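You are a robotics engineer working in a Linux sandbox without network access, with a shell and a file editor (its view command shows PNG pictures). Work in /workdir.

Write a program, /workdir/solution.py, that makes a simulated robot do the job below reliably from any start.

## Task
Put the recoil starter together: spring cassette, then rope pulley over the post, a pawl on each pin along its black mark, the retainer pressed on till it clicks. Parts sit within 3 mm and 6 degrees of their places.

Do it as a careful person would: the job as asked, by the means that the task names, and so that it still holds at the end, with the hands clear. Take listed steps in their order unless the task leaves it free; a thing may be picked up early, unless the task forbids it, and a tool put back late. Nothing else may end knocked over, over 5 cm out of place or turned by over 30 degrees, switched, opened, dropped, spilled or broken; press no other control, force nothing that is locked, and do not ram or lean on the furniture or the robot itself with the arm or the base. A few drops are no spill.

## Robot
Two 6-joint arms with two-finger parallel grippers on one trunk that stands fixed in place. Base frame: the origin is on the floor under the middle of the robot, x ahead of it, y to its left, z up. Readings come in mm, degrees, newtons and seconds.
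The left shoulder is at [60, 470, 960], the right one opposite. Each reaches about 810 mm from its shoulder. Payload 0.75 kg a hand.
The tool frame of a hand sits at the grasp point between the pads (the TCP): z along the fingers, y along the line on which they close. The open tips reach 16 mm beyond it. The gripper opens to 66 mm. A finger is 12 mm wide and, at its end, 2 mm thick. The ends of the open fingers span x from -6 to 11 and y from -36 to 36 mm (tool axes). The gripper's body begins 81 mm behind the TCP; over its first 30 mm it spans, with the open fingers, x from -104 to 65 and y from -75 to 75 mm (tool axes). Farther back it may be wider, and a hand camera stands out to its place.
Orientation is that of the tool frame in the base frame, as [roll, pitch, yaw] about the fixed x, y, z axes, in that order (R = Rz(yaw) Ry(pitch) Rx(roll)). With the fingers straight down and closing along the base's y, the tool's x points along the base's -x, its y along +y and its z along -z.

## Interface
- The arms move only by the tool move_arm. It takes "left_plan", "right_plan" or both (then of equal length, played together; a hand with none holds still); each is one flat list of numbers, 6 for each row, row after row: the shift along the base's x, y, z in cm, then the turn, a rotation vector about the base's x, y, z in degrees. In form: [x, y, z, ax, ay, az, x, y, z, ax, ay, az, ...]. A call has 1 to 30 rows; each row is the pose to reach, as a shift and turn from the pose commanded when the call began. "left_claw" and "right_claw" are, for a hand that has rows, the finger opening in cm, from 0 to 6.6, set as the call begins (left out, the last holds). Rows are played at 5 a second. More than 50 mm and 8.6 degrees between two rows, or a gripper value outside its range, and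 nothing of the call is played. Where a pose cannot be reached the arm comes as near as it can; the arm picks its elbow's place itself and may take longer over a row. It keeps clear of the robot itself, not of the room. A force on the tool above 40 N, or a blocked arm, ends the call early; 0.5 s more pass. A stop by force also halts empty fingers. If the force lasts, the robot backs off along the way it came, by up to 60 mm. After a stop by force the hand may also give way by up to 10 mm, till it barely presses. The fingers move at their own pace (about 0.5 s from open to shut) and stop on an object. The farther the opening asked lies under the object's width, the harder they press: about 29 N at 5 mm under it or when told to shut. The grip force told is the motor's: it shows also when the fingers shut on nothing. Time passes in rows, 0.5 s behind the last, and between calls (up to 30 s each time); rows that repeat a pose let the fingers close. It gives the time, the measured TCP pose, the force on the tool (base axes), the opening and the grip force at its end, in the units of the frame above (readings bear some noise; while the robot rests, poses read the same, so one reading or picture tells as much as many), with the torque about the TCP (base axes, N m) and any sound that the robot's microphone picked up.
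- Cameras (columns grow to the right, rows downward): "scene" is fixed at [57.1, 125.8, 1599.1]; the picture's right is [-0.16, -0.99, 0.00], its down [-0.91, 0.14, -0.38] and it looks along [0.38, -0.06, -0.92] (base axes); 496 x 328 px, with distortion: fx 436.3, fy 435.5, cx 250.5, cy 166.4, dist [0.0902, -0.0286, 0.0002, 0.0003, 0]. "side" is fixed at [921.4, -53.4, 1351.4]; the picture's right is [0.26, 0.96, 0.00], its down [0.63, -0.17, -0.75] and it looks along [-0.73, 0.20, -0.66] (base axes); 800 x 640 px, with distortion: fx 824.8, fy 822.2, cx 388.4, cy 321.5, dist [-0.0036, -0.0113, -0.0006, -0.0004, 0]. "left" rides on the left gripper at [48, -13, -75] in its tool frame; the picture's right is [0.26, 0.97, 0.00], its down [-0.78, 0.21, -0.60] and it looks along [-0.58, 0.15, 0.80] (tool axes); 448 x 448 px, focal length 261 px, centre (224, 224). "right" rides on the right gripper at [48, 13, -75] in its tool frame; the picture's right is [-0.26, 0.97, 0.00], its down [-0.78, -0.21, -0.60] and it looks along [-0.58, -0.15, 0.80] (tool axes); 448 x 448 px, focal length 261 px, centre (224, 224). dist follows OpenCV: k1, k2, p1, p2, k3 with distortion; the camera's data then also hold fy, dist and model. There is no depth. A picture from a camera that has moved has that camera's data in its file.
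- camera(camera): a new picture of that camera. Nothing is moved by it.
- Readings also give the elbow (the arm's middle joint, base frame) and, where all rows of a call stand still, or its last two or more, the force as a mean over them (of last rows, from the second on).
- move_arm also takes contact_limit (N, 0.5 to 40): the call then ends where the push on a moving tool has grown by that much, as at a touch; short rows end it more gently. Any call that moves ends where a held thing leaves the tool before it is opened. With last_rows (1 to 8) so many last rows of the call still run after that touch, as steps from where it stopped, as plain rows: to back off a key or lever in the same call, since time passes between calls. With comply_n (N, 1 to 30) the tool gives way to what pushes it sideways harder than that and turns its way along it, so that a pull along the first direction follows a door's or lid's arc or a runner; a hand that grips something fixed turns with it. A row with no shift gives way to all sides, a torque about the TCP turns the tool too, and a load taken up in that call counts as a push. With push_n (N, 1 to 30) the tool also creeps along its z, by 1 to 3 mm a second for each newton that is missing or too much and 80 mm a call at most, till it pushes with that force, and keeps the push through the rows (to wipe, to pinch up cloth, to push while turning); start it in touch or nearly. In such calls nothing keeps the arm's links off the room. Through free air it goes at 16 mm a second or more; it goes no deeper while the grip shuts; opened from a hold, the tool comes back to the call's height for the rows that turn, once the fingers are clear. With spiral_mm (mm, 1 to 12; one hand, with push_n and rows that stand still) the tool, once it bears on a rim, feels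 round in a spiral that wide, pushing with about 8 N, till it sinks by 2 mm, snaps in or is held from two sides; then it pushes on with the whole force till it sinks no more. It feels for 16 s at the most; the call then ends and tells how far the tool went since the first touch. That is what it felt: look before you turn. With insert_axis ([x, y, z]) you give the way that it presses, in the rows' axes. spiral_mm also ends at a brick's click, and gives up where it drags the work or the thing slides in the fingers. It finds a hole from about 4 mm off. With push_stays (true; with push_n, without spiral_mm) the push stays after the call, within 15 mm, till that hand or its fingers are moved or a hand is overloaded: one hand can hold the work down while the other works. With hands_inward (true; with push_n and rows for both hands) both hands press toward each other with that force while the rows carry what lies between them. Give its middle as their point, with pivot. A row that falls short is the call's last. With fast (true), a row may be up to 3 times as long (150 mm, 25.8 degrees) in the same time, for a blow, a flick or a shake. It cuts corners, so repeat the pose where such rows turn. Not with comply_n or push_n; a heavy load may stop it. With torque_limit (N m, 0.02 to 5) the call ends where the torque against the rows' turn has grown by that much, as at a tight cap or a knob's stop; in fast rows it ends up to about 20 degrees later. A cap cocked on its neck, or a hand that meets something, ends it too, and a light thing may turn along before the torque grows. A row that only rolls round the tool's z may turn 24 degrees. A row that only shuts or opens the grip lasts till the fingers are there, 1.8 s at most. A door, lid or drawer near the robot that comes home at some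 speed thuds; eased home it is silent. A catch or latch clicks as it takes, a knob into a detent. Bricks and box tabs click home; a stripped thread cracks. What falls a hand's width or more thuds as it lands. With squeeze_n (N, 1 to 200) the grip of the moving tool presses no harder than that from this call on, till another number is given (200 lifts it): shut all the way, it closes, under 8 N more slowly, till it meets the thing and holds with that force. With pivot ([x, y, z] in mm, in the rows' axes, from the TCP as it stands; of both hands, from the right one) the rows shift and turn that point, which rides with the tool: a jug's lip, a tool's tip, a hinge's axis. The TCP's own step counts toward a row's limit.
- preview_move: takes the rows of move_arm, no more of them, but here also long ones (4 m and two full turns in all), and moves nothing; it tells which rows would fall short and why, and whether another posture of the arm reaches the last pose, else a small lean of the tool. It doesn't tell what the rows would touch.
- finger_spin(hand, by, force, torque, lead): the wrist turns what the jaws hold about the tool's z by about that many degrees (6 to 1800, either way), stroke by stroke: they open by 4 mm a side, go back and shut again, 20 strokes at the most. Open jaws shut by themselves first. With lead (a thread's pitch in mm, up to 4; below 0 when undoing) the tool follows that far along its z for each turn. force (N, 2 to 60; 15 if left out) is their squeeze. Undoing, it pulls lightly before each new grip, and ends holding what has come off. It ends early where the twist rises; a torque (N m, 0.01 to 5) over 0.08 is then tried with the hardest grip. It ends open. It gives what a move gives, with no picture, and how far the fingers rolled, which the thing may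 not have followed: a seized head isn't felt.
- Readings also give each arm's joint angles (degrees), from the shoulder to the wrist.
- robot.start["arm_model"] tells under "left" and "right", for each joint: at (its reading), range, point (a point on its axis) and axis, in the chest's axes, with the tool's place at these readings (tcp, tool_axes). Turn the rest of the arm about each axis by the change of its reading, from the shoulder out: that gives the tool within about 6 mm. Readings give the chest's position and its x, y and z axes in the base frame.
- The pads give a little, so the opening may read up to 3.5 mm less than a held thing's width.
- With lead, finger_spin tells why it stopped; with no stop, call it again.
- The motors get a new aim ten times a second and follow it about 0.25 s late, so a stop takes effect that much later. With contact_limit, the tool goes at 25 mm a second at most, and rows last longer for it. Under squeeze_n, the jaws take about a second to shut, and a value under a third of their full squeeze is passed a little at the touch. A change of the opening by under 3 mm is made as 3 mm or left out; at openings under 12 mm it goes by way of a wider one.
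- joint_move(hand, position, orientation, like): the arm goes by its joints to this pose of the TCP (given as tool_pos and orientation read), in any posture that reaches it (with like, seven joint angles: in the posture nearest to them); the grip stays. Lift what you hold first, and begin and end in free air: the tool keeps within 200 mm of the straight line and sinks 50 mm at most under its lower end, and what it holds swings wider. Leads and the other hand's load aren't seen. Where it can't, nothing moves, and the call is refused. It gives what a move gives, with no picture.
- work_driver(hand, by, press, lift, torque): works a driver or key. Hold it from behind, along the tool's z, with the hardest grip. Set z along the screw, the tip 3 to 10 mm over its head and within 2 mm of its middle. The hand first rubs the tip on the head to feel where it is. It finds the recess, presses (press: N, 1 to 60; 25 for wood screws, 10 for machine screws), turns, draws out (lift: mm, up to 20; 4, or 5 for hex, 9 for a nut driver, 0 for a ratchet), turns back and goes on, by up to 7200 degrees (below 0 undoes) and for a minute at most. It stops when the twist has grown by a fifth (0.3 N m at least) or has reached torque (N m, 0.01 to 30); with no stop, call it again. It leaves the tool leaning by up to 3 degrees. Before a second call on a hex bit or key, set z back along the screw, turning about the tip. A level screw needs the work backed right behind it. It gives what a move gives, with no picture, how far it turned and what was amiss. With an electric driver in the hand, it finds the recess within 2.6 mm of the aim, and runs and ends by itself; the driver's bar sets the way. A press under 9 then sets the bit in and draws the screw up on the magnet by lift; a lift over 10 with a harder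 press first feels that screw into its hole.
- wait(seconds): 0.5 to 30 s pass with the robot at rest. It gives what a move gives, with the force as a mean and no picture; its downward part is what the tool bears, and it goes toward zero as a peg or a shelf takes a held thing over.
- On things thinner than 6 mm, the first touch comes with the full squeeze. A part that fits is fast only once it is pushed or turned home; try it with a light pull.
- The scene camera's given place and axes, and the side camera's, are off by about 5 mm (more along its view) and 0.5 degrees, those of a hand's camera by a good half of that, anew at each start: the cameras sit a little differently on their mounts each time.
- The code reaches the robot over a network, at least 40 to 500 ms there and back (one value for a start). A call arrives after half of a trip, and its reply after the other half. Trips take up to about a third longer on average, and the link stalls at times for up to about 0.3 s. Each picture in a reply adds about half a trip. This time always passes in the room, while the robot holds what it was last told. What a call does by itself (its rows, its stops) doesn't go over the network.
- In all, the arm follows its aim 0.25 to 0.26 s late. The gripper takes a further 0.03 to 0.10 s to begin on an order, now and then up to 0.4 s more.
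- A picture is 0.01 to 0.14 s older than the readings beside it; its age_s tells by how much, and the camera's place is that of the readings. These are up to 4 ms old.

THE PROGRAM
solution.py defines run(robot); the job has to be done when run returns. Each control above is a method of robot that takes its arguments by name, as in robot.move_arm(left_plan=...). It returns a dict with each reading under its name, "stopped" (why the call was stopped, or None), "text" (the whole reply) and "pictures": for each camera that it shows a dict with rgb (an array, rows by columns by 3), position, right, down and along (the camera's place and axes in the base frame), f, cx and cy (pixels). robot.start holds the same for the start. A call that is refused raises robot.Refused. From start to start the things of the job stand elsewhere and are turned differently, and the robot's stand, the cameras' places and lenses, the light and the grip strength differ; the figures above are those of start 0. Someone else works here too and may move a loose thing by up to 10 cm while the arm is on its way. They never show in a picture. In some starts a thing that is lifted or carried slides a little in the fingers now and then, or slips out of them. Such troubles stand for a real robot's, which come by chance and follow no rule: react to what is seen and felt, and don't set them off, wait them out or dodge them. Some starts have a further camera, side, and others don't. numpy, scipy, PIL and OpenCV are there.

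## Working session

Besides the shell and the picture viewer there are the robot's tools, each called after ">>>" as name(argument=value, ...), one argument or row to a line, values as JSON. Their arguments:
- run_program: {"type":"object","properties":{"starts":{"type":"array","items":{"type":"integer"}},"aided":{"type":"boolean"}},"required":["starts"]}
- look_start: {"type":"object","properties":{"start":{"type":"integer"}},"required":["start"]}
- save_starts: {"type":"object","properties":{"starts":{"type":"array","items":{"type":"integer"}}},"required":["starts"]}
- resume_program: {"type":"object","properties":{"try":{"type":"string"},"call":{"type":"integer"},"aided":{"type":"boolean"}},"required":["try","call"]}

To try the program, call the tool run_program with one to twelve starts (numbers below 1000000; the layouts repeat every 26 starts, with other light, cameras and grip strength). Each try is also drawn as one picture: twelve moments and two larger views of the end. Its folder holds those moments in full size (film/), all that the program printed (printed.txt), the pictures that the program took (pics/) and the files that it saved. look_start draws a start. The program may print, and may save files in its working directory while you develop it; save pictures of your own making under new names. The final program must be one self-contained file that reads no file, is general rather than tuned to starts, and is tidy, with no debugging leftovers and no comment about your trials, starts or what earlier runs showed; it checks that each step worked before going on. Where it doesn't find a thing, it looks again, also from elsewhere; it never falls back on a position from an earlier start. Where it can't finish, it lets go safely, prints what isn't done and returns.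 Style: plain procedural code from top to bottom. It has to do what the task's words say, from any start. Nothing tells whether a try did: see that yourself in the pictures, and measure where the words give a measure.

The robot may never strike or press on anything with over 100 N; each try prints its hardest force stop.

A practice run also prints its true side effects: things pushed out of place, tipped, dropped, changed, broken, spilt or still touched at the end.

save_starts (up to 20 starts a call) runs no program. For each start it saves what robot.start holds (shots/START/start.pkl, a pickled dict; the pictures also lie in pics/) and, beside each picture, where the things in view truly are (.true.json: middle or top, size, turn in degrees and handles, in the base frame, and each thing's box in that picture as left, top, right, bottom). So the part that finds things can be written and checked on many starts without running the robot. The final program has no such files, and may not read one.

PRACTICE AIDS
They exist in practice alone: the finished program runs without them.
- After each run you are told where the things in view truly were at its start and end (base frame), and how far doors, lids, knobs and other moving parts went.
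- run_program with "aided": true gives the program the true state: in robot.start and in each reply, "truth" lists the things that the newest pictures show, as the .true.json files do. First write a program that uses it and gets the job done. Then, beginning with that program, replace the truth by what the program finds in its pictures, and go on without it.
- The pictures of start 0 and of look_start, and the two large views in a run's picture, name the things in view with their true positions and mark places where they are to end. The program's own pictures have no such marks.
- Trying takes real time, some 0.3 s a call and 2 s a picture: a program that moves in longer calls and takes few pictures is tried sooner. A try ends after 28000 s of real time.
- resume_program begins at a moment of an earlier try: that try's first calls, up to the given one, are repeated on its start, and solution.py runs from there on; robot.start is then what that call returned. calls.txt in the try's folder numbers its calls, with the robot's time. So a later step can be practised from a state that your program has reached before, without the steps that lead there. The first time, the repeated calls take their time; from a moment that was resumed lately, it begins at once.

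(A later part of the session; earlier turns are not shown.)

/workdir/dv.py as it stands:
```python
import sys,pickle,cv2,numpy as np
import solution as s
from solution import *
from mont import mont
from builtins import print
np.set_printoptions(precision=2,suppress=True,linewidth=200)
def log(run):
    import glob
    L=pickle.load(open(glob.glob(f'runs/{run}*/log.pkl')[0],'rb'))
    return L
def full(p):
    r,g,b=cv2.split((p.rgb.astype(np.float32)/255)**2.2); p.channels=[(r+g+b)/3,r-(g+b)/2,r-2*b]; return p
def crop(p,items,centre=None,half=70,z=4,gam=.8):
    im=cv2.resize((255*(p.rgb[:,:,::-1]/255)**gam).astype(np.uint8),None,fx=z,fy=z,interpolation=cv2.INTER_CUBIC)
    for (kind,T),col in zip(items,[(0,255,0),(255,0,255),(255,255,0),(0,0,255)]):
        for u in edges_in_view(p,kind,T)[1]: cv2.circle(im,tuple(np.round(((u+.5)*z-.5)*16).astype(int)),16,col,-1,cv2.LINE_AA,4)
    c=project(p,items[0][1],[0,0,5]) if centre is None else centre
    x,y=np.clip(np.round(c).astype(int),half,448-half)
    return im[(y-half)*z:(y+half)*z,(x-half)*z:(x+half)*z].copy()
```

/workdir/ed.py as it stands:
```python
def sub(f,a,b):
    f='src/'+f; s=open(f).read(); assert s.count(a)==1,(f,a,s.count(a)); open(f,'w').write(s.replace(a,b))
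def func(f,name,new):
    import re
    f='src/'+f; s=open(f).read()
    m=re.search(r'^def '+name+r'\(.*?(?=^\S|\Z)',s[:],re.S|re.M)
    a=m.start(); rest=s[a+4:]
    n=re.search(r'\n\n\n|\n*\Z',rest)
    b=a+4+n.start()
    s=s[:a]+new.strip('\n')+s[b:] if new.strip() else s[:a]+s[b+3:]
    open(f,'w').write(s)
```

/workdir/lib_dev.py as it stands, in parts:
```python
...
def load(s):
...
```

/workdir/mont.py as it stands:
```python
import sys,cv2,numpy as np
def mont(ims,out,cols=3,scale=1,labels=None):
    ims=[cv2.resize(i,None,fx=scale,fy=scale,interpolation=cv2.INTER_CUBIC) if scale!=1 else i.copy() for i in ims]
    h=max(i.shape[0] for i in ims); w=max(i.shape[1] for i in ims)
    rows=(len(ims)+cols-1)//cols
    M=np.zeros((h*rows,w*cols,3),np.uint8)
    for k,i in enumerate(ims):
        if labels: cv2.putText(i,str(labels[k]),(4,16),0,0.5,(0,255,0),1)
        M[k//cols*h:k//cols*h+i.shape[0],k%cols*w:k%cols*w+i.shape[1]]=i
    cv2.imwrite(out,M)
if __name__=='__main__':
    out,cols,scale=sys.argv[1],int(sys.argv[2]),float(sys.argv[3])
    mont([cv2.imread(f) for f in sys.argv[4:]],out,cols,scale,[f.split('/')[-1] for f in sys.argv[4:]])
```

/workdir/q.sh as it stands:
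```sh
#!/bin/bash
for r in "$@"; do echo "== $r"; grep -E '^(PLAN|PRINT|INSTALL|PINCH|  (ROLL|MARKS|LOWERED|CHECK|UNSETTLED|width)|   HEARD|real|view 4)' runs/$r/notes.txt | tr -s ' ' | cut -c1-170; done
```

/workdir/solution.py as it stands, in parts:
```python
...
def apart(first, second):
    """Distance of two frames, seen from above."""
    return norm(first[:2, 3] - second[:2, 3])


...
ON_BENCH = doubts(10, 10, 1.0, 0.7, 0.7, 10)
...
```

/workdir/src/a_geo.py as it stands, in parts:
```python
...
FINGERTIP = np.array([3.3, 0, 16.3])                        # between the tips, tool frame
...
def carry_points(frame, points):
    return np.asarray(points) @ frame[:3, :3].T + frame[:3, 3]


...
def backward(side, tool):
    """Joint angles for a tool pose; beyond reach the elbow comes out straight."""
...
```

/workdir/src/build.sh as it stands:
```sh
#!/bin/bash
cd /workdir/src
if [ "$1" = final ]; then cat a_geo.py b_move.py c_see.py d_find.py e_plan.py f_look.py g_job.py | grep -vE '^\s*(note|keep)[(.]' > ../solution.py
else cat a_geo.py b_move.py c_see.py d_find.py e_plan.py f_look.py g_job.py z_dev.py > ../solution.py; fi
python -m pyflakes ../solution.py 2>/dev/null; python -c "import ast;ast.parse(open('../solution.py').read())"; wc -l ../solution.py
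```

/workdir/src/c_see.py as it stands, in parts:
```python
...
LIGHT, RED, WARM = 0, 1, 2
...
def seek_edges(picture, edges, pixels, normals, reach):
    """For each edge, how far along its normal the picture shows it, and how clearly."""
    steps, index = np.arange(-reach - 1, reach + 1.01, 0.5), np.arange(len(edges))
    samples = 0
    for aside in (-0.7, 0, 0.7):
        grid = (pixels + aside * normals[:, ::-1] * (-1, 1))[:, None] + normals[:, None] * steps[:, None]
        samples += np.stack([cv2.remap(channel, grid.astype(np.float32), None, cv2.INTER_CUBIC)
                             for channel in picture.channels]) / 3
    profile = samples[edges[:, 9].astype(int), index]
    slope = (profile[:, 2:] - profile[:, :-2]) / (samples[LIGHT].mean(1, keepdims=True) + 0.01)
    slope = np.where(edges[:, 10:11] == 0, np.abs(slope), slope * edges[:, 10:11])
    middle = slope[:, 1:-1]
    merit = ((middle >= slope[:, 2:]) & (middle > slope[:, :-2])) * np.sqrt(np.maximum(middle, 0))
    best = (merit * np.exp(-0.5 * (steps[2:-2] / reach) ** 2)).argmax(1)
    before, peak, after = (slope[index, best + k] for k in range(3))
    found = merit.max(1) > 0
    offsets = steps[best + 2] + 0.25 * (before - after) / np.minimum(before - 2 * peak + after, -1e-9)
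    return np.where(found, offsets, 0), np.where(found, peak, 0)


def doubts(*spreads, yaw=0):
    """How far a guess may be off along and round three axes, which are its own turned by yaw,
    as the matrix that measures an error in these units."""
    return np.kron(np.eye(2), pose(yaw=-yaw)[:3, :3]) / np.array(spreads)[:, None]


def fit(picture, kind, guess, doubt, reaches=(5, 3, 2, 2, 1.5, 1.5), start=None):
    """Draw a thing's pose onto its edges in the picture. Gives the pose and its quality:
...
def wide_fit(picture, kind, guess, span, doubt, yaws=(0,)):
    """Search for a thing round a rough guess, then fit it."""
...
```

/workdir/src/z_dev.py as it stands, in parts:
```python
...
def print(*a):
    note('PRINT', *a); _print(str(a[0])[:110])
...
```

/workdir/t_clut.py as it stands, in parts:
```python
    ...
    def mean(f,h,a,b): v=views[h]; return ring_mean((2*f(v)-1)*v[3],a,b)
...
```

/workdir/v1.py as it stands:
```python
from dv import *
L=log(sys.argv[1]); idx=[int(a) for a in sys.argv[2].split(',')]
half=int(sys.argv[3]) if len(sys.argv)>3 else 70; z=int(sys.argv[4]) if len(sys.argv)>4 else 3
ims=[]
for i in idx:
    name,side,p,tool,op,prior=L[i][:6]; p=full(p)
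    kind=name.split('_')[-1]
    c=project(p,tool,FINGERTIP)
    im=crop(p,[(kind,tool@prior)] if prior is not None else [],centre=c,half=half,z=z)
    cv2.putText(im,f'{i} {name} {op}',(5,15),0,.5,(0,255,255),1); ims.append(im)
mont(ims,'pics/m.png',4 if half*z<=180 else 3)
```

View /workdir/runs/033_start60/film.png

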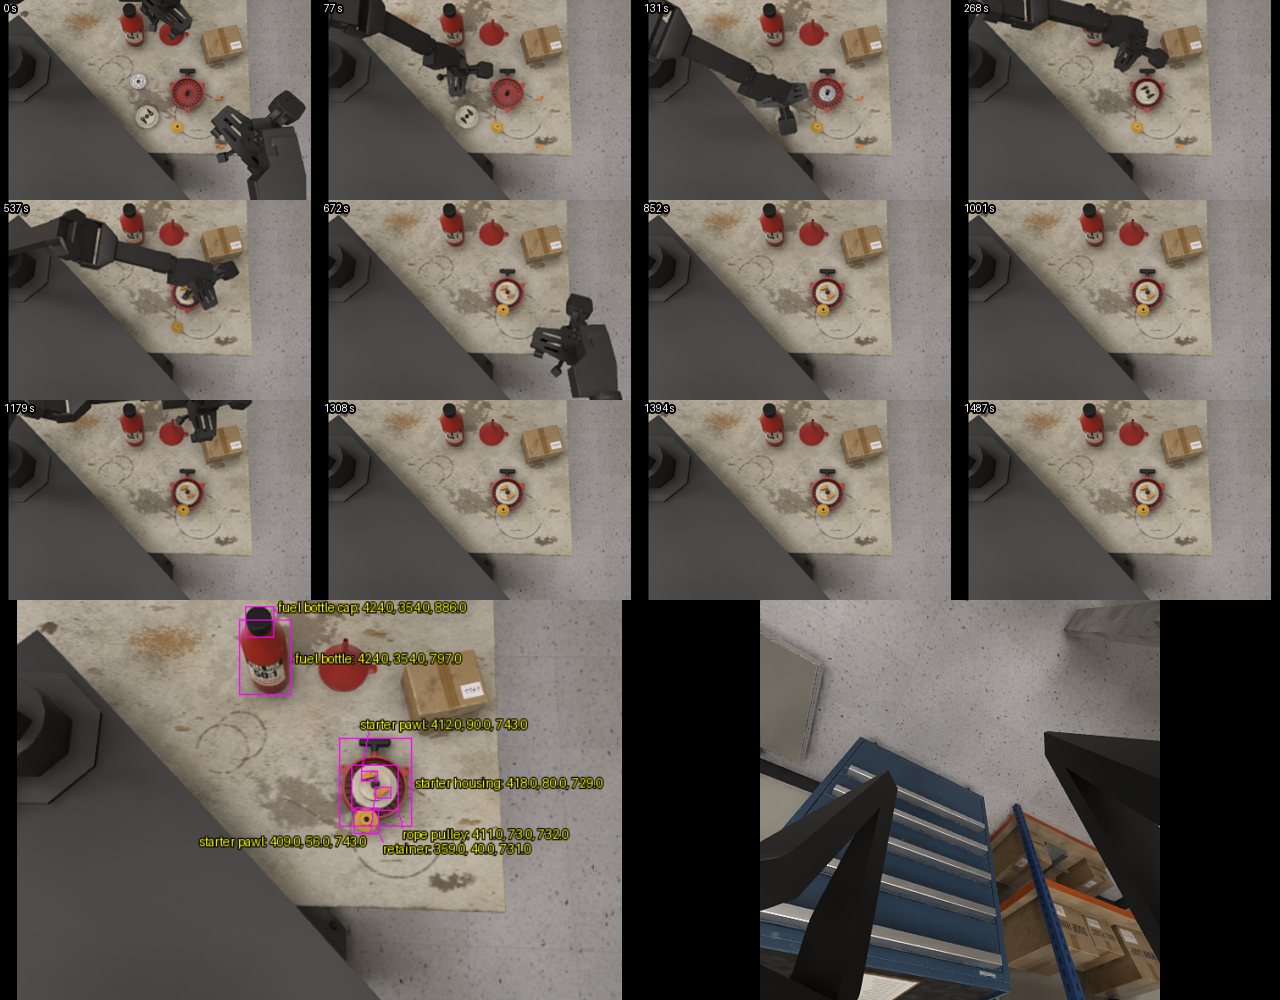

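```bash
cd /workdir; awk '/INSTALL pawl call 188/,/INSTALL pawl call 305/' runs/033_start74/notes.txt | cut -c1-170 | tail -150
```

```text
INSTALL pawl call 188
    way 0 1.63 2
  [38 see_pawl t=279.8]
  sight pawl [568.  40.] 0.96 [575.4   35.56 702.03] 152.25
 direct inf relay 6.35 easiest 0.35
PLAN pawl 6.35 left tilt 35 w 10.5 relay [400. 200.] [-44.83  67.38  49.42  23.22  33.73 -43.76]
    way 0 2.0 1
  [39 over_pawl t=284.5]
  over 1.0 [-0.5  -0.49 -0.09  0.02 -0.12  0.19] -0.06
  [40 over_pawl t=287.3]
  over 0.99 [ 0.26  0.38  0.31 -0.06 -0.02 -0.19] 0.26
    z 0.0 [ 1.15 -0.1   1.68] [7.1, -6.1, -1.9] 41.6
    z -1.68 [0.94 0.02 0.8 ] [-4.0, 5.0, 4.4] 41.6
    z -2.68 [0.94 0.02 0.8 ] [-2.8, 2.4, 4.6] 41.6
    z -3.68 [ 1.08 -0.2   0.63] [1.9, -2.6, 5.0] 41.8
    z -4.68 [ 1.09 -0.17  0.65] [-1.0, 0.4, 7.1] 41.8
    z -5.68 [ 0.97 -0.1   0.63] [-7.7, 9.1, 8.0] 41.8
    z -6.68 [ 1.1  -0.19  0.66] [-1.2, 0.8, 7.8] 41.8
  grip at [-1.1   0.19 -0.66  0.11  0.51 -0.39]
  shut 11.8 [-3.88 -3.05 -0.39  0.06  0.62 -0.64]
  shut 10.8 [-3.88 -3.38 -0.47 -0.16  0.48 -0.58]
  width 10.8
  [41 held_pawl t=303.7]
  held 0.9 [-1.77  0.46  0.16 -0.52  0.61  3.95]
    way 1 3.28 3
    z 4.99 [ 0.36 -0.42  4.18] [-6.3, 4.4, 2.4] 10.6
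    z 1.99 [-0.43  0.25  1.02] [-8.4, 5.6, 3.9] 10.6
    z -1.01 [ 0.12 -0.21  0.19] [-4.2, 2.4, 6.0] 10.6
    z -3.2 [-0.06 -0.17  0.1 ] [-6.9, 4.7, 8.4] 10.6
    z -5.3 [-0.09 -0.26  0.1 ] [-5.5, 4.6, 9.4] 10.6
    z -7.4 [-0.07 -0.26 -0.01] [-5.7, 3.6, 12.4] 10.6
  [42 open_pawl t=325.0]
    way 0 3.88 2
  [43 see_pawl t=339.8]
  sight pawl [406. 198.] 1.0 [401.48 199.79 701.7 ] -21.59
PLAN pawl 0.37 left tilt 0 w 10.5 seat [17.  0.] [-38.31  41.04  97.79  -4.98  40.17  -2.49]
    way 0 10.44 2
  [44 over_pawl t=343.4]
  over 1.0 [ 0.18  0.4  -0.29 -0.01  0.25  0.14] -0.59
  [45 over_pawl t=346.2]
  over 1.0 [-0.09 -0.04 -0.14  0.    0.24  0.13] -0.74
    z 0.0 [ 1.69 -1.69  1.38] [1.5, -0.6, 2.3] 42.0
    z -1.38 [-0.93  0.23 -1.91] [-3.6, 2.7, 3.4] 42.0
  grip at [ 0.93 -0.23  1.91 -0.28 -0.21 -0.07]
  shut 11.4 [ 0.13  0.65  2.03 -0.19  0.08  0.24]
  shut 10.6 [ 0.28  0.59  2.   -0.33  0.06  0.33]
  width 10.6
  [46 held_pawl t=358.5]
  held 0.87 [-2.69  0.58 -0.14 -0.4   0.86 -0.25]
  loose 0.94 [-3.36  0.46  0.81 -0.34  2.27 -0.25]
    way 1 2.0 3
  [47 aim_pawl t=362.0]
  held 0.89 [-2.84  0.56  0.12 -0.28  0.81 -0.24]
  housing q 0.89 [ 0.35 -0.11  0.53  0.11 -0.11 -0.01]
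  pawl on pin 1.0 [-0.17 -0.1  -0.25 -0.41  0.19 -0.3 ]
  by pawl [-1.11]
  pulley q 0.75 [ 0.02 -0.13  0.73  0.1   0.14  1.25]
  pulley off [-0.1   0.78] [array([-0.43, -0.54])]
  [48 aim_pawl t=370.2]
  held 1.0 [-2.85  0.57  0.07 -0.26  1.02 -0.22]
  housing q 0.87 [ 0.03 -0.05  0.18  0.07 -0.13 -0.08]
  pawl on pin 0.99 [-0.11 -0.18 -0.29 -0.4   0.21 -0.01]
  by pawl [-0.79]
  pulley q 0.77 [ 0.13 -0.18  0.62  0.16  0.11  0.91]
  pulley off [-0.14  0.77] [array([-0.43, -0.54])]
  lined [ -0.22  -0.01 -11.79  -0.44  -0.36   0.  ]
    z 8.8 [ 1.1  -1.36 11.43] [4.0, -5.9, -1.5] 10.6
    z 5.8 [ 0.86 -0.35  7.08] [-1.3, 1.9, 2.0] 10.6
    z 2.8 [-0.09  0.31  4.06] [-8.2, 9.3, 2.4] 10.6
    z 0.54 [ 0.44 -1.14  2.79] [-1.2, 0.9, 3.5] 10.6
    z -0.46 [ 0.65 -1.71  2.36] [0.0, -0.2, 3.6] 10.6
  LOWERED pawl 2.36
  [49 aim_pawl t=374.5]
  held 0.98 [-2.82  0.62 -0.01 -0.23  0.88 -0.48]
  housing q 0.87 [ 0.42  0.28 -0.22  0.05 -0.06  0.07]
  pawl on pin 0.97 [-0.47  0.28 -0.39 -0.45  0.13  0.58]
  by pawl [-2.14]
  pulley q 0.76 [0.66 0.22 0.6  0.11 0.11 2.43]
  pulley off [0.2  0.21] [array([-0.49, -0.59])]
  LOWERED seen 2.5
  [50 aim_pawl t=375.8]
  held 0.98 [-2.8   0.61 -0.03 -0.24  0.9  -0.37]
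  housing q 0.88 [-0.27  0.4   0.16  0.13  0.01  0.02]
  pawl on pin 0.99 [-0.44 -0.26 -0.47 -0.37  0.15  0.64]
  by pawl [-1.66]
  pulley q 0.75 [0.04 0.08 0.56 0.09 0.22 2.48]
  pulley off [0.44 0.21] [array([-0.66, -0.57])]
  ROLL -1.5
  [51 aim_pawl t=378.1]
  held 1.0 [-2.82  0.58  0.01 -0.24  0.98 -0.34]
  housing q 0.91 [ 0.28  0.05 -0.13  0.18  0.    0.06]
  pawl on pin 1.0 [ 1.94 -0.19 -0.37 -0.43  0.17  8.09]
  by pawl [5.21]
  pulley q 0.75 [0.34 0.11 0.58 0.16 0.23 2.87]
  pulley off [ 0.71 -0.07] [array([-0.73, -0.44])]
  ROLL -8.06
  [52 aim_pawl t=380.5]
  held 0.98 [-2.84  0.61  0.06 -0.27  0.93 -0.53]
  housing q 0.91 [-0.16  0.15  0.09  0.13  0.05 -0.01]
  pawl on pin 1.0 [ 0.81 -0.25 -0.39 -0.35  0.18  2.76]
  by pawl [1.33]
  pulley q 0.77 [ 0.29 -0.3   0.64  0.1   0.22  1.46]
  pulley off [ 0.63 -0.3 ] [array([-0.67, -0.48])]
  ROLL -3.05
  [53 open_pawl t=383.8]
  [54 after_pawl t=387.4]
  housing q 0.84 [-0.34  0.58 -0.22  0.05  0.01  0.03]
  pawl on pin 0.97 [-0.15 -0.21 -0.61 -0.39  0.15  0.51]
  by pawl [-1.57]
  pulley q 0.82 [ 0.09 -0.12  0.6   0.29  0.32  2.4 ]
  pulley off [ 0.54 -0.4 ] [array([-0.95, -0.44])]
  CHECK pawl 0.68 [-2.79 -0.71  0.53  0.07  0.08  0.24]
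PRINT Trouble: the pawl does not lie at its place.
INSTALL pawl call 271
PLAN pawl 1.44 left tilt 0 w 10.5 seat [17.  0.] [-49.79  55.94  57.41  -4.98  65.65  -7.29]
    way 0 2.0 2
  [55 over_pawl t=391.9]
  over 0.67 [-0.84 -0.4  -0.08  0.01  0.09 -0.42] -0.08
  [56 over_pawl t=393.9]
  over 0.67 [-0.01  0.05 -0.12 -0.02  0.03  0.3 ] -0.2
  UNSETTLED [-2.67  1.3  -4.94  0.97  0.11  0.04]
    z 3.94 [ 2.66 -1.27  6.95] [-5.4, 5.0, 24.2] 42.2
    z 0.94 [ 2.74 -1.39  6.96] [-7.3, 8.3, 26.1] 42.2
    z -2.06 [ 2.76 -1.44  7.02] [-9.2, 10.3, 27.4] 42.2
  grip at [-2.76  1.44 -7.02  1.12 -0.46  0.  ]
  shut 8.9 [-13.47  -6.64  -6.64   1.09  -0.33  -0.9 ]
  shut 8.4 [-13.47  -6.54  -6.74   1.09  -0.33  -0.91]
  width 8.4
  [57 held_pawl t=414.7]
  held 0.39 [ 1.67 -0.44 -0.    0.24  0.04  0.21]
  loose 0.49 [ 4.3   0.24  2.37 -0.04  1.8   0.96]
  [58 heldbad_pawl t=414.7]
PRINT Trouble: the pawl lies badly in the fingers.
    way 0 7.02 2
   HEARD 296 423.9 ['stopped in row 11 (left hand): the force on the tool passed its limit at 40 N (the readings are from after the stop); the commanded pose is now the m
PRINT Trouble: the left arm was stopped: stopped in row 11 (left hand): the force on the tool passed its limit at 40 N (the readings are from after the stop); the command
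    z 34.23 [ 0.59 -0.3  37.04] [-7.1, 5.4, 9.2] 8.4
    z 31.23 [ 0.79 -0.4  36.94] [-9.1, 7.1, 13.4] 8.4
    z 28.23 [ 0.85 -0.38 36.87] [-9.6, 6.0, 17.0] 8.4
  [59 open_pawl t=429.5]
INSTALL pawl call 305
```

```bash
cd /workdir; python v1.py 033_start74 48,49,51,52,53,54,55,56,57 90 2
```

```text
(no output)
```

View /workdir/pics/m.png

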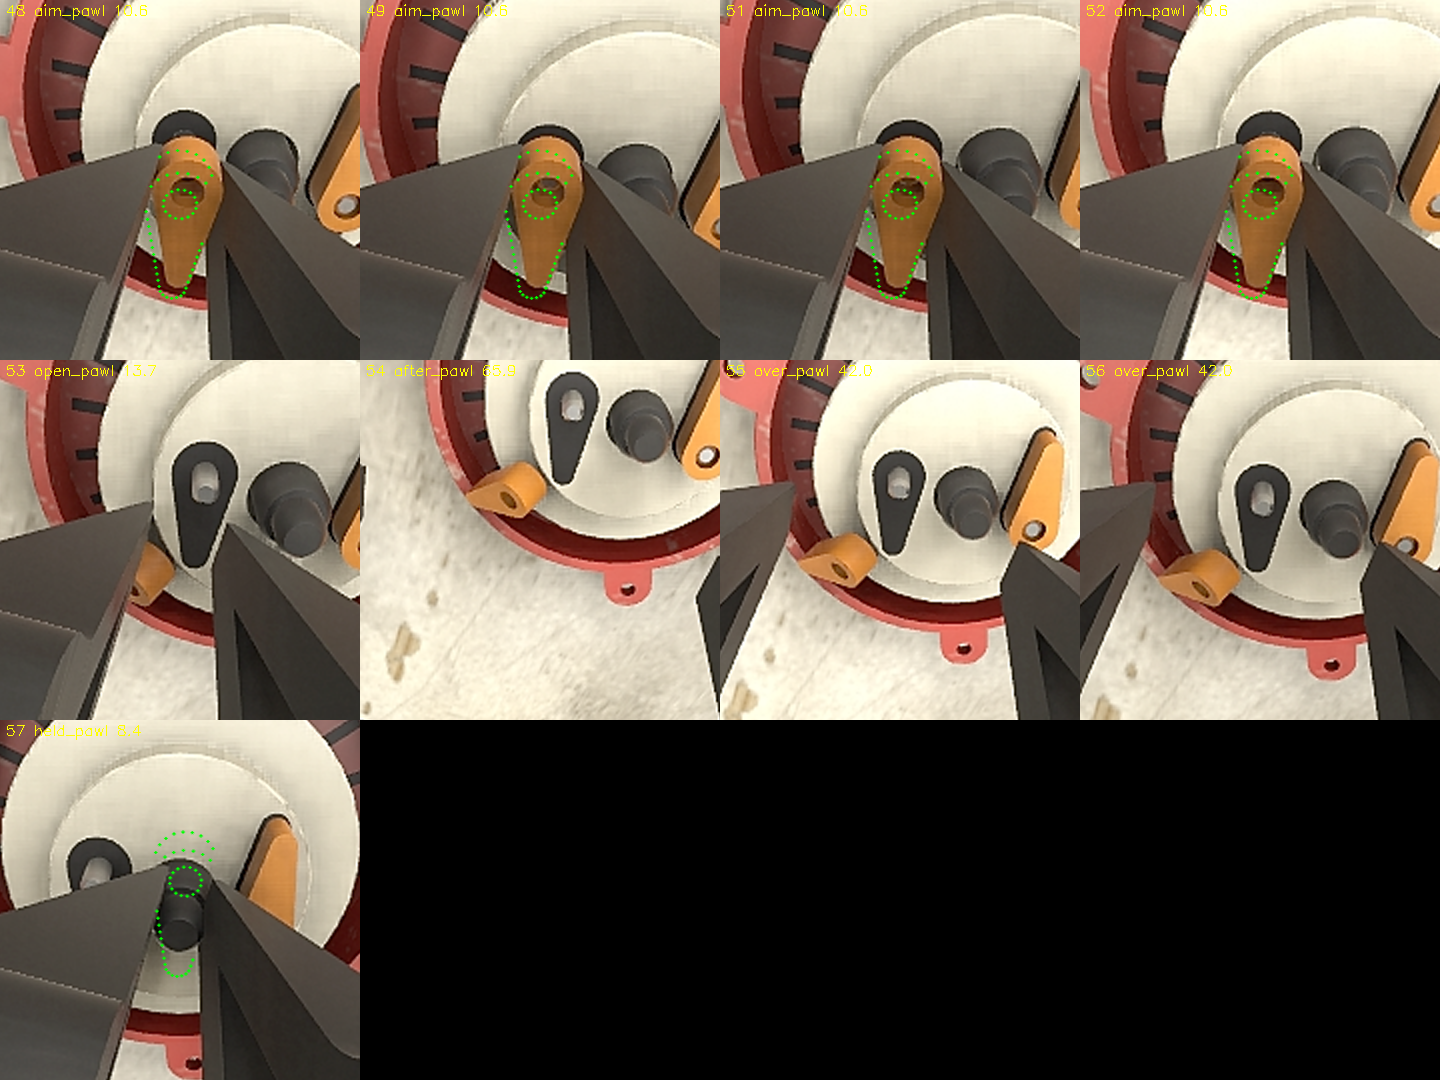

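```bash
cd /workdir; cat > t_m.py <<'EOF'
from dv import *
L=log('033_start74')
for i in range(47,54):
    w=pickle.loads(L[i][6]); a=w.arms[0]
    print(i,L[i][0],'tip',carry_points(L[i][3],FINGERTIP),'q',a.joints,'cmd-q',backward('left',a.command)-a.joints,'sag',a.sag,a.reply['left_force'])
M=pickle.load(open('runs/033_start74/moves.pkl','rb'))
for k,m in enumerate(M):
    side,start,path,way,cmd,end,free=m
    if abs(end[0]+50)<3 and abs(end[1]-54)<6: print(k,len(path),free,'want',path[-1]-start,'got',end-start,'way',way,'cmd-end',cmd-end)
EOF
python t_m.py | tail -50
```

```text
59 1 False want [ 0.    0.31  0.    0.   -0.2  -0.  ] got [-0.01  0.13  0.04  0.03 -0.08 -0.01] way [ 0.  1.  0.  0. -1.  0.] cmd-end [-0.06 -0.58 -0.54 -0.02 -0.19 -0.06]
60 1 False want [ 0.    0.47  0.   -0.01 -0.17 -0.  ] got [ 0.01  0.28 -0.11 -0.04 -0.27  0.04] way [ 0.  1.  0.  0. -1.  0.] cmd-end [-0.07 -0.57 -0.4   0.04  0.03 -0.11]
61 1 False want [ 0.    0.55  0.    0.01  0.26 -0.03] got [ 0.    0.28  0.26 -0.05 -0.01 -0.07] way [0. 1. 0. 0. 1. 0.] cmd-end [-0.06 -0.49 -0.76  0.07  0.2  -0.03]
62 1 False want [ 0.    0.45  0.    0.05 -0.52  0.04] got [-0.01  0.29  0.09 -0.02 -0.69  0.05] way [ 0.  1.  0.  1. -1.  1.] cmd-end [-0.05 -0.6  -0.59  0.08  0.11 -0.07]
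63 1 False want [ 0.    0.43  0.    0.1  -0.24 -0.03] got [-0.01  0.37 -0.1   0.1   0.02 -0.04] way [ 0.  1.  0.  1. -1.  0.] cmd-end [-0.05 -0.7  -0.4   0.01 -0.32 -0.05]
64 1 False want [ 0.    0.42  0.    0.02 -0.45  0.01] got [-0.01  0.41  0.07  0.02 -0.38  0.01] way [ 0.  1.  0.  0. -1.  0.] cmd-end [-0.05 -0.74 -0.57  0.01 -0.14 -0.07]
65 1 False want [ 0.    0.29  0.    0.04 -0.57 -0.03] got [ 0.01  0.16  0.1  -0.05 -0.35  0.06] way [ 0.  1.  0.  0. -1.  0.] cmd-end [-0.07 -0.63 -0.6   0.09 -0.29 -0.16]
66 1 False want [ 0.    0.39  0.    0.05 -0.53 -0.07] got [-0.01  0.37 -0.08 -0.01 -0.3  -0.08] way [ 0.  1.  0.  1. -1. -1.] cmd-end [-0.05 -0.74 -0.42  0.07 -0.31 -0.05]
67 1 False want [ 0.    0.37  0.    0.08 -0.48 -0.  ] got [ 0.    0.32 -0.   -0.01 -0.32  0.03] way [ 0.  1.  0.  1. -1.  0.] cmd-end [-0.06 -0.71 -0.5   0.1  -0.24 -0.1 ]
68 1 False want [ 0.    0.36  0.    0.09 -0.49 -0.03] got [ 0.02  0.28  0.03 -0.01 -0.3   0.05] way [ 0.  1.  0.  1. -1.  0.] cmd-end [-0.08 -0.67 -0.53  0.11 -0.26 -0.15]
69 1 False want [ 0.    0.38  0.    0.05 -0.51 -0.04] got [-0.02  0.36  0.   -0.02 -0.36  0.01] way [ 0.  1.  0.  1. -1.  0.] cmd-end [-0.04 -0.74 -0.51  0.07 -0.22 -0.12]
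70 1 False want [ 0.    0.33  0.    0.12 -0.53 -0.1 ] got [ 0.01  0.29 -0.14  0.03 -0.06  0.  ] way [ 0.  1.  0.  1. -1. -1.] cmd-end [-0.07 -0.72 -0.37  0.1  -0.54 -0.17]
71 1 False want [ 0.    0.42  0.    0.06 -0.41 -0.08] got [-0.03  0.04 -0.01 -0.   -0.35 -0.1 ] way [ 0.  1.  0.  1. -1. -1.] cmd-end [-0.03 -0.38 -0.49  0.07 -0.12 -0.04]
72 1 False want [ 0.    0.7   0.    0.14 -0.08 -0.03] got [-0.04  0.1  -0.19  0.14  0.16 -0.02] way [ 0.  1.  0.  1. -1.  0.] cmd-end [-0.02 -0.16 -0.31  0.   -0.3  -0.08]
73 1 False want [ 0.    1.    0.    0.11 -0.04 -0.1 ] got [ 0.    0.08 -0.15  0.    0.07  0.1 ] way [ 0.  1.  0.  1. -1. -1.] cmd-end [-0.06  0.16 -0.36  0.11 -0.18 -0.27]
74 8 True want [-0.   -3.67 -0.16 -0.01  3.83  0.02] got [ 0.02 -3.9  -0.05  0.03  3.68 -0.07] way [ 0. -1. -1.  0.  1.  0.] cmd-end [-0.08 -2.33 -0.96 -0.03  0.09  0.02]
140 13 True want [-11.43  19.93 -38.96  -0.33  18.52   8.09] got [-11.49  20.2  -38.16  -0.43  18.01   8.08] way [-1.  1.  1. -1. -1.  1.] cmd-end [-0.25 -0.24 -0.82 -0.12  0.38  0.37]
141 2 True want [ 0.1   0.63 -1.   -0.03 -0.13 -0.02] got [ 0.08  0.78 -1.27 -0.14  0.12  0.33] way [ 1.  1. -1.  0. -1.  0.] cmd-end [ 0.37 -0.39 -1.25 -0.02  0.13  0.02]
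142 1 True want [ 0.    0.    0.    0.15  0.   -0.39] got [ 0.02  0.03 -0.31 -0.12  0.1   0.06] way [ 0.  0.  0.  1.  0. -1.] cmd-end [ 0.04 -1.27 -0.67  0.2   0.16 -0.25]
143 1 True want [ 0.    0.    0.24  0.21 -0.01 -0.41] got [-0.02 -0.01  0.29 -0.   -0.18 -0.  ] way [ 0.  0.  1.  1.  0. -1.] cmd-end [ 0.08 -1.23 -0.68  0.23  0.39 -0.35]
144 6 True want [ 0.01  0.71  0.39  0.22 -1.15 -0.41] got [ 0.01  0.69  0.58  0.29 -1.31 -0.21] way [ 0.  1.  1.  1. -1. -1.] cmd-end [ 0.07 -0.33 -0.85  0.01  0.42 -0.25]
145 1 True want [ 0.    0.    0.   -0.04 -0.11 -0.22] got [ 0.01  0.01 -0.28 -0.09  0.37 -0.08] way [ 0.  0.  0. -1. -1. -1.] cmd-end [ 0.05 -1.24 -0.87  0.1  -0.18 -0.24]
146 1 True want [ 0.    0.    0.    0.01 -0.06 -0.11] got [-0.02  0.03 -0.25  0.01  0.22 -0.04] way [ 0.  0.  0.  0. -1. -1.] cmd-end [ 0.08 -1.26 -0.9   0.07 -0.09 -0.21]
147 1 True want [ 0.    0.    0.    0.05  0.07 -0.11] got [ 0.02  0.01 -0.2   0.01  0.2   0.  ] way [ 0.  0.  0.  1.  1. -1.] cmd-end [ 0.04 -1.24 -0.95  0.11 -0.01 -0.26]
148 1 True want [ 0.    0.25  0.   -0.01 -0.06 -0.07] got [ 0.    0.4  -0.11  0.02 -0.   -0.11] way [ 0.  1.  0.  0. -1. -1.] cmd-end [ 0.06 -0.49 -1.04  0.05  0.03 -0.15]
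149 1 False want [ 0.    0.02  0.58 -0.07 -0.91  0.03] got [-0.02  0.09 -0.11 -0.03 -0.39 -0.08] way [ 0.  0.  1. -1. -1.  0.] cmd-end [ 0.08 -1.41 -0.11  0.03 -0.45 -0.07]
150 1 False want [ 0.    0.33  0.52  0.01 -0.34  0.07] got [ 0.01  0.3   0.29  0.1  -0.5   0.01] way [ 0.  1.  1.  0. -1.  1.] cmd-end [ 0.05 -0.42 -0.58 -0.02  0.23 -0.11]
151 1 False want [ 0.    0.45  0.   -0.13  0.05  0.09] got [-0.05  0.5  -0.37  0.04  0.37  0.01] way [ 0.  1.  0. -1.  1.  1.] cmd-end [ 0.11 -0.49 -0.78 -0.09 -0.25 -0.1 ]
152 1 False want [ 0.    0.21  0.32 -0.04 -0.58 -0.02] got [-0.04  0.11  0.04 -0.04 -0.55  0.02] way [ 0.  1.  1.  0. -1.  0.] cmd-end [ 0.1  -0.35 -0.51  0.07  0.03 -0.21]
153 1 False want [ 0.    0.18  0.33  0.11 -0.21 -0.12] got [-0.01  0.    0.09 -0.02 -0.29  0.02] way [ 0.  1.  1.  1. -1. -1.] cmd-end [ 0.08 -0.26 -0.56  0.2   0.14 -0.31]
154 1 False want [ 0.    0.    0.   -0.1  -0.31 -1.61] got [-0.    0.02 -0.08 -0.2  -0.53 -1.38] way [ 0.  0.  0. -1. -1. -1.] cmd-end [ 0.06 -1.36 -1.07  0.17  0.29 -0.4 ]
155 1 False want [ 0.    0.    0.   -0.02  0.26 -8.12] got [ 0.01 -0.13 -0.05  0.15  0.12 -7.98] way [ 0.  0.  0.  0.  1. -1.] cmd-end [ 0.05 -1.21 -1.1  -0.09  0.22 -0.32]
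156 1 False want [ 0.    0.    0.   -0.16 -0.6  -3.15] got [ 0.   -0.09 -0.33 -0.12 -0.22 -2.83] way [ 0.  0.  0. -1. -1. -1.] cmd-end [ 0.06 -1.25 -0.82  0.03 -0.31 -0.49]
157 6 True want [ 0.   -2.71 -0.61 -0.01  3.31  0.03] got [ 0.03 -2.92 -0.59 -0.16  3.08  0.07] way [ 0. -1. -1.  0.  1.  0.] cmd-end [ 0.03 -2.02 -1.51  0.22  0.3  -0.21]
158 4 True want [ 0.07  0.11  1.88 -0.3   1.23  0.65] got [-0.03  0.35  1.52 -0.02  1.48  0.14] way [ 1.  1.  1. -1. -1.  1.] cmd-end [ 0.47 -0.53 -0.45 -0.18 -0.12  0.33]
159 6 True want [ 0.03  0.61  0.93 -0.28 -1.67  0.85] got [ 0.07  0.57  0.65 -0.33 -1.49  0.9 ] way [ 0.  1.  1. -1. -1.  1.] cmd-end [ 0.1  -0.42 -0.27  0.08 -0.12 -0.11]
160 8 True want [-0.03  2.2   0.52  0.05 -2.58 -0.34] got [ 0.07  1.65  0.55  0.1  -1.91 -0.32] way [ 0.  1.  1.  1. -1. -1.] cmd-end [ 0.04  0.12 -0.38 -0.01 -0.65 -0.09]
161 1 True want [ 0.    0.53  0.   -0.31 -0.71  0.17] got [ 0.01  0.21 -0.35 -0.07 -0.08 -0.05] way [ 0.  1.  0. -1. -1.  1.] cmd-end [ 0.12  0.28 -0.38 -0.2  -0.78  0.15]
162 1 True want [ 0.    0.5   0.   -0.27 -0.27  0.25] got [-0.    0.02 -0.04  0.01 -0.08 -0.  ] way [ 0.  1.  0. -1. -1.  1.] cmd-end [ 0.14  0.66 -0.69 -0.31 -0.5   0.23]
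163 1 True want [ 0.    0.5   0.   -0.28 -0.15  0.25] got [ 0.08  0.05 -0.1  -0.2  -0.07  0.07] way [ 0.  1.  0. -1. -1.  1.] cmd-end [ 0.05  0.97 -0.62 -0.18 -0.43  0.22]
164 1 True want [ 0.    0.51  0.   -0.31  0.02  0.35] got [ 0.04  0.12 -0.24 -0.12  0.21  0.06] way [ 0.  1.  0. -1.  0.  1.] cmd-end [ 0.1   1.22 -0.48 -0.31 -0.56  0.37]
165 1 True want [ 0.    0.    1.   -0.29 -0.95  0.35] got [-0.    0.   -0.03  0.02 -0.09 -0.1 ] way [ 0.  0.  1. -1. -1.  1.] cmd-end [ 0.14  0.2   0.65 -0.47 -1.29  0.62]
166 1 True want [ 0.    0.    1.02 -0.3  -0.86  0.46] got [ 0.06 -0.46  0.92 -0.18 -0.96  0.41] way [ 0.  0.  1. -1. -1.  1.] cmd-end [ 0.08  0.67  0.44 -0.36 -0.54  0.32]
167 1 True want [ 0.    0.52  0.   -0.27  0.19  0.16] got [ 0.01  0.11 -0.21 -0.01  0.2   0.1 ] way [ 0.  1.  0. -1.  1.  1.] cmd-end [ 0.12  1.51  0.27 -0.53 -0.63  0.34]
168 1 True want [ 0.    0.51  0.   -0.3   0.2   0.09] got [ 0.04 -0.08  0.16 -0.1  -0.18  0.1 ] way [ 0.  1.  0. -1.  1.  1.] cmd-end [ 0.1   1.98 -0.09 -0.53 -0.24  0.29]
169 1 False want [ 0.    0.31  0.   -0.33  0.21  0.08] got [ 0.01  0.08 -0.16 -0.01  0.18 -0.01] way [ 0.  1.  0. -1.  1.  1.] cmd-end [ 0.13  2.03  0.23 -0.71 -0.5   0.38]
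170 1 False want [ 0.    0.62  0.   -0.34  0.2   0.1 ] got [ 0.11  0.01 -0.02 -0.33 -0.01  0.25] way [ 0.  1.  0. -1.  1.  1.] cmd-end [ 0.02  2.41  0.09 -0.39 -0.31  0.15]
171 1 False want [ 0.    0.94  0.   -0.32  0.24  0.08] got [ 0.08  0.17 -0.35 -0.24  0.36  0.14] way [ 0.  1.  0. -1.  1.  1.] cmd-end [ 0.05  2.57  0.41 -0.47 -0.65  0.24]
172 6 True want [ 0.   -2.52 -0.43  0.02  2.95 -0.06] got [ 0.07 -0.22  0.26 -0.21  1.85 -0.03] way [ 0. -1. -1.  0.  1. -1.] cmd-end [ 0.06 -2.3  -0.98 -0.15  0.58  0.27]
173 6 True want [ 0.   -2.37 -0.42  0.02  2.78 -0.07] got [-0.   -1.3   0.19 -0.3   2.4   0.06] way [ 0. -1. -1.  0.  1. -1.] cmd-end [ 0.14 -2.68 -1.37 -0.    0.14  0.17]
```

```bash
cd /workdir; for r in runs/03[0-3]_*; do echo "$(basename $r): $(grep -E '^(  (ROLL|MARKS)|PINCH|  CHECK pawl|  LOWERED (pawl|seen))' $r/notes.txt | awk '/ROLL/{printf "R%s ",$2} /MARKS/{$1="";$2="";printf "M%s ",$0} /PINCH/{printf "P "} /CHECK/{printf "| "} /LOWERED pawl/{printf "L%s ",$3}' | cut -c1-230)"; done
```

```text
030_start59: L-0.42 R2.36 R0.33 | L-0.13 R-2.48 R-0.58 | M  [-1.43 6.5 ] M  [-1.43 6. ] M  [-1.76 6.1 ] M  [-1.36 6.22] M  [-1.53 5.84] M  [-1.35 6.33] 
030_start61: L0.08 R0.11 | L0.4 R-0.55 | M  [ 3.97 -2.67] 
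030_start64: L0.04 R2.1 R-0.24 | L0.0 R-2.42 R-0.19 | M  [-1.21 -2.23] 
030_start69: L0.09 R0.15 | L-0.09 R-2.91 R2.17 R-2.59 | M  [1.89 0.97] 
030_start71: L-0.06 R-1.02 | L0.02 R-0.16 | M  [ 0.69 -1.69] 
030_start99: L0.48 R0.6 | L0.71 R-0.67 | M  [-3.97 -3.65] 
031_start59: M  [-1.43 6.11] P M  [-0.94 4.02] P M  [-0.85 4.06] P M  [-0.61 0.47] 
032_start53: L0.45 R0.49 | L2.23 R1.08 | M  [-0.13 -0.13] 
032_start54: L0.5 R-4.46 R0.7 | 
032_start56: L2.25 R-0.08 | L2.05 R1.11 | M  [-2.23 -0.4 ] 
032_start58: L1.03 R0.74 | L1.9 R1.07 | M  [ 2.42 -3.69] P M  [ 1.83 -2.84] 
032_start62: L2.01 R4.93 R1.85 R-1.69 | L2.27 R1.84 R0.7 | M  [-1.93 -0.57] 
032_start74: L4.32 L5.59 L4.16 L3.52 R5.33 R6.19 R-0.69 | L2.33 R-6.11 R-5.91 R-0.19 | 
033_start54: L1.79 R2.17 R1.63 R-0.58 | L2.23 R-3.18 R1.88 R1.38 | M  [1.46 1.5 ] 
033_start60: L1.18 R1.65 R-1.35 | L0.27 R-1.17 | M  [-5.04 -0.13] P M  [ 4.77 -0.41] P M  [ 1.79 -0.46] M  [ 1.41 -0.86] M  [ 1.64 -0.58] M  [ 1.36 -0.99] M  [ 1.27 -0.64] M  [ 1.65 -0.83] 
033_start63: L0.54 R-0.68 | L2.14 R0.63 | M  [-2.61 -0.3 ] 
033_start65: L1.83 R-1.38 | L0.89 R3.79 R1.15 | M  [2.83 5.29] P M  [1.88 1.46] 
033_start66: L1.05 R-1.33 | L1.4 R0.07 | M  [-13.41 -3.6 ] P M  [ 0.45 -3.41] P M  [0.81 2.63] 
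033_start74: L2.03 R-0.1 | L2.36 R-1.5 R-8.06 R-3.05 | 
```

```bash
cd /workdir; cp -r src src_bak4; cat > e1.py <<'EOF'
from ed import *
sub('c_see.py','''    found = merit.max(1) > 0
''','''    found = (merit.max(1) > 0) & ((edges[:, 9] != WARM) | (profile[index, np.maximum(best - 2, 0)] > 0))
''')
EOF
cp solution.py old_solution.py; python e1.py; src/build.sh; cat > t_c.py <<'EOF'
from dv import *
import old_solution as o, glob
res={}
for run in sorted(glob.glob('runs/03[023]_*')):
    L=pickle.load(open(run+'/log.pkl','rb'))
    for i,e in enumerate(L):
        name,side,p,tool,op,prior=e[:6]; a,kind=(name.split('_')+[''])[:2]
        if kind not in('pawl','retainer'): continue
        if a=='aim':
            g=tool@prior; d=doubts(2.5,1,1,1,1,3)
        elif a in('over','inspect'):
            w=pickle.loads(e[6])
            c=[t for t in w.things if t.kind==kind and t.pose is not None]
            t=min(c,key=lambda t:apart(t.pose,tool)); g=t.pose; d=ON_BENCH
        else: continue
        p=full(p); f0,q0=o.wide_fit(p,kind,g,3,d); f1,q1=fit(p,kind,f0,d)
        res.setdefault(name,[]).append((q0,q1))
        if q0>.55 and q1<q0-.12: print(run,i,name,round(q0,2),round(q1,2))
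for k,v in res.items(): print(k,len(v),np.mean(v,0))
EOF
python t_c.py
```

```text
1720 ../solution.py
runs/033_start74 55 over_pawl 0.67 0.29
runs/033_start74 56 over_pawl 0.67 0.35
runs/033_start74 62 over_pawl 0.58 0.41
over_pawl 128 [0.9  0.89]
aim_pawl 148 [0.92 0.92]
inspect_pawl 31 [0.89 0.89]
over_retainer 32 [0.79 0.78]
aim_retainer 26 [0.71 0.71]
```

```bash
cd /workdir; for k in cassette pulley pawl retainer; do echo "$k: $(grep -h "^  sight $k" runs/02[3-9]*/notes.txt runs/03*/notes.txt | sed -E 's/.*\] ([0-9.-]+) \[.*/\1/' | sort -n | tr '\n' ' ')"; done; ./q.sh 033_start60 >/dev/null; grep -n -A14 'INSTALL retainer call 327' runs/033_start60/notes.txt | cut -c1-150; grep -n 'see_retainer' runs/033_start60/notes.txt | head
```

```text
cassette: 0.27 0.38 0.8 0.89 0.91 0.94 0.95 0.95 0.95 0.95 0.95 0.96 0.96 0.97 0.97 0.97 0.97 0.97 0.97 0.97 0.97 0.97 0.98 0.98 0.98 0.98 0.99 
pulley: 0.88 0.88 0.89 0.9 0.9 0.9 0.9 0.91 0.91 0.92 0.92 0.92 0.92 0.93 0.93 0.93 0.93 0.94 0.94 0.94 0.94 0.95 0.95 0.96 0.96 
pawl: 0.18 0.4 0.42 0.43 0.43 0.45 0.46 0.47 0.47 0.47 0.48 0.48 0.49 0.49 0.51 0.51 0.51 0.52 0.52 0.52 0.53 0.53 0.54 0.54 0.55 0.55 0.55 0.55 0.56 0.58 0.61 0.71 0.72 0.8 0.88 0.9 0.95 0.96 0.97 0.97 0.99 0.99 0.99 0.99 0.99 0.99 0.99 0.99 0.99 0.99 1.0 1.0 1.0 1.0 1.0 1.0 1.0 1.0 1.0 1.0 1.0 1.0 1.0 1.0 1.0 1.0 1.0 1.0 1.0 1.0 1.0 1.0 1.0 1.0 1.0 1.0 1.0 1.0 1.0 1.0 1.0 1.0 1.0 1.0 1.0 1.0 1.0 1.0 1.0 1.0 1.0 1.0 1.0 1.0 1.0 1.0 1.0 1.0 1.0 1.0 1.0 1.0 1.0 1.0 1.0 
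retainer: 0.37 0.38 0.38 0.38 0.39 0.39 0.39 0.4 0.41 0.41 0.41 0.41 0.42 0.42 0.43 0.43 0.43 0.43 0.43 0.44 0.44 0.44 0.44 0.44 0.45 0.45 0.45 0.45 0.45 0.45 0.46 0.46 0.46 0.46 0.46 0.47 0.47 0.47 0.48 0.49 0.49 0.49 0.49 0.5 0.5 0.53 0.56 0.77 0.78 0.78 0.79 0.8 0.81 0.82 0.82 0.83 0.83 0.83 0.84 0.86 0.87 0.89 0.9 0.9 0.9 0.91 0.91 
453:INSTALL retainer call 327
454-    way 0 2.0 2
455-  [68 inspect_pawl t=582.5]
456-  housing q 0.85 [-0.22  0.11 -0.07  0.12 -0.11 -0.05]
457-  pawl on pin 0.91 [ 0.16 -0.14 -0.5  -0.18 -0.09 -0.18]
458-  pawl on pin 0.89 [ 0.01  0.14 -0.39 -0.26  0.13 -0.19]
459-  by pawl [ 1.04 -0.64]
460-  pulley q 0.95 [ 0.09 -0.06  0.78  0.37 -0.16 -0.  ]
461-  by pawl [ 0.77 -0.77]
462-  pulley off [-0.61 -0.01] [array([ 0.1 , -0.67]), array([-0.31, -0.34])]
463-  MARKS 2 [ 1.41 -0.86]
464-    way 0 0.61 2
465-  [69 see_retainer t=585.4]
466-  sight retainer [360.  24.] 0.39 [366.1  27.1 702.1] 0.0
467-  sight retainer [367.17  44.55] 0.45 [356.24  41.97 701.74] 0.0
433:  [64 see_retainer t=547.8]
465:  [69 see_retainer t=585.4]
469:  [70 see_retainer t=590.6]
478:  [71 see_retainer t=613.9]
482:  [72 see_retainer t=619.0]
485:  [73 see_retainer t=625.5]
505:  [74 see_retainer t=705.0]
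509:  [75 see_retainer t=710.0]
512:  [76 see_retainer t=716.0]
522:  [77 see_retainer t=739.5]
```

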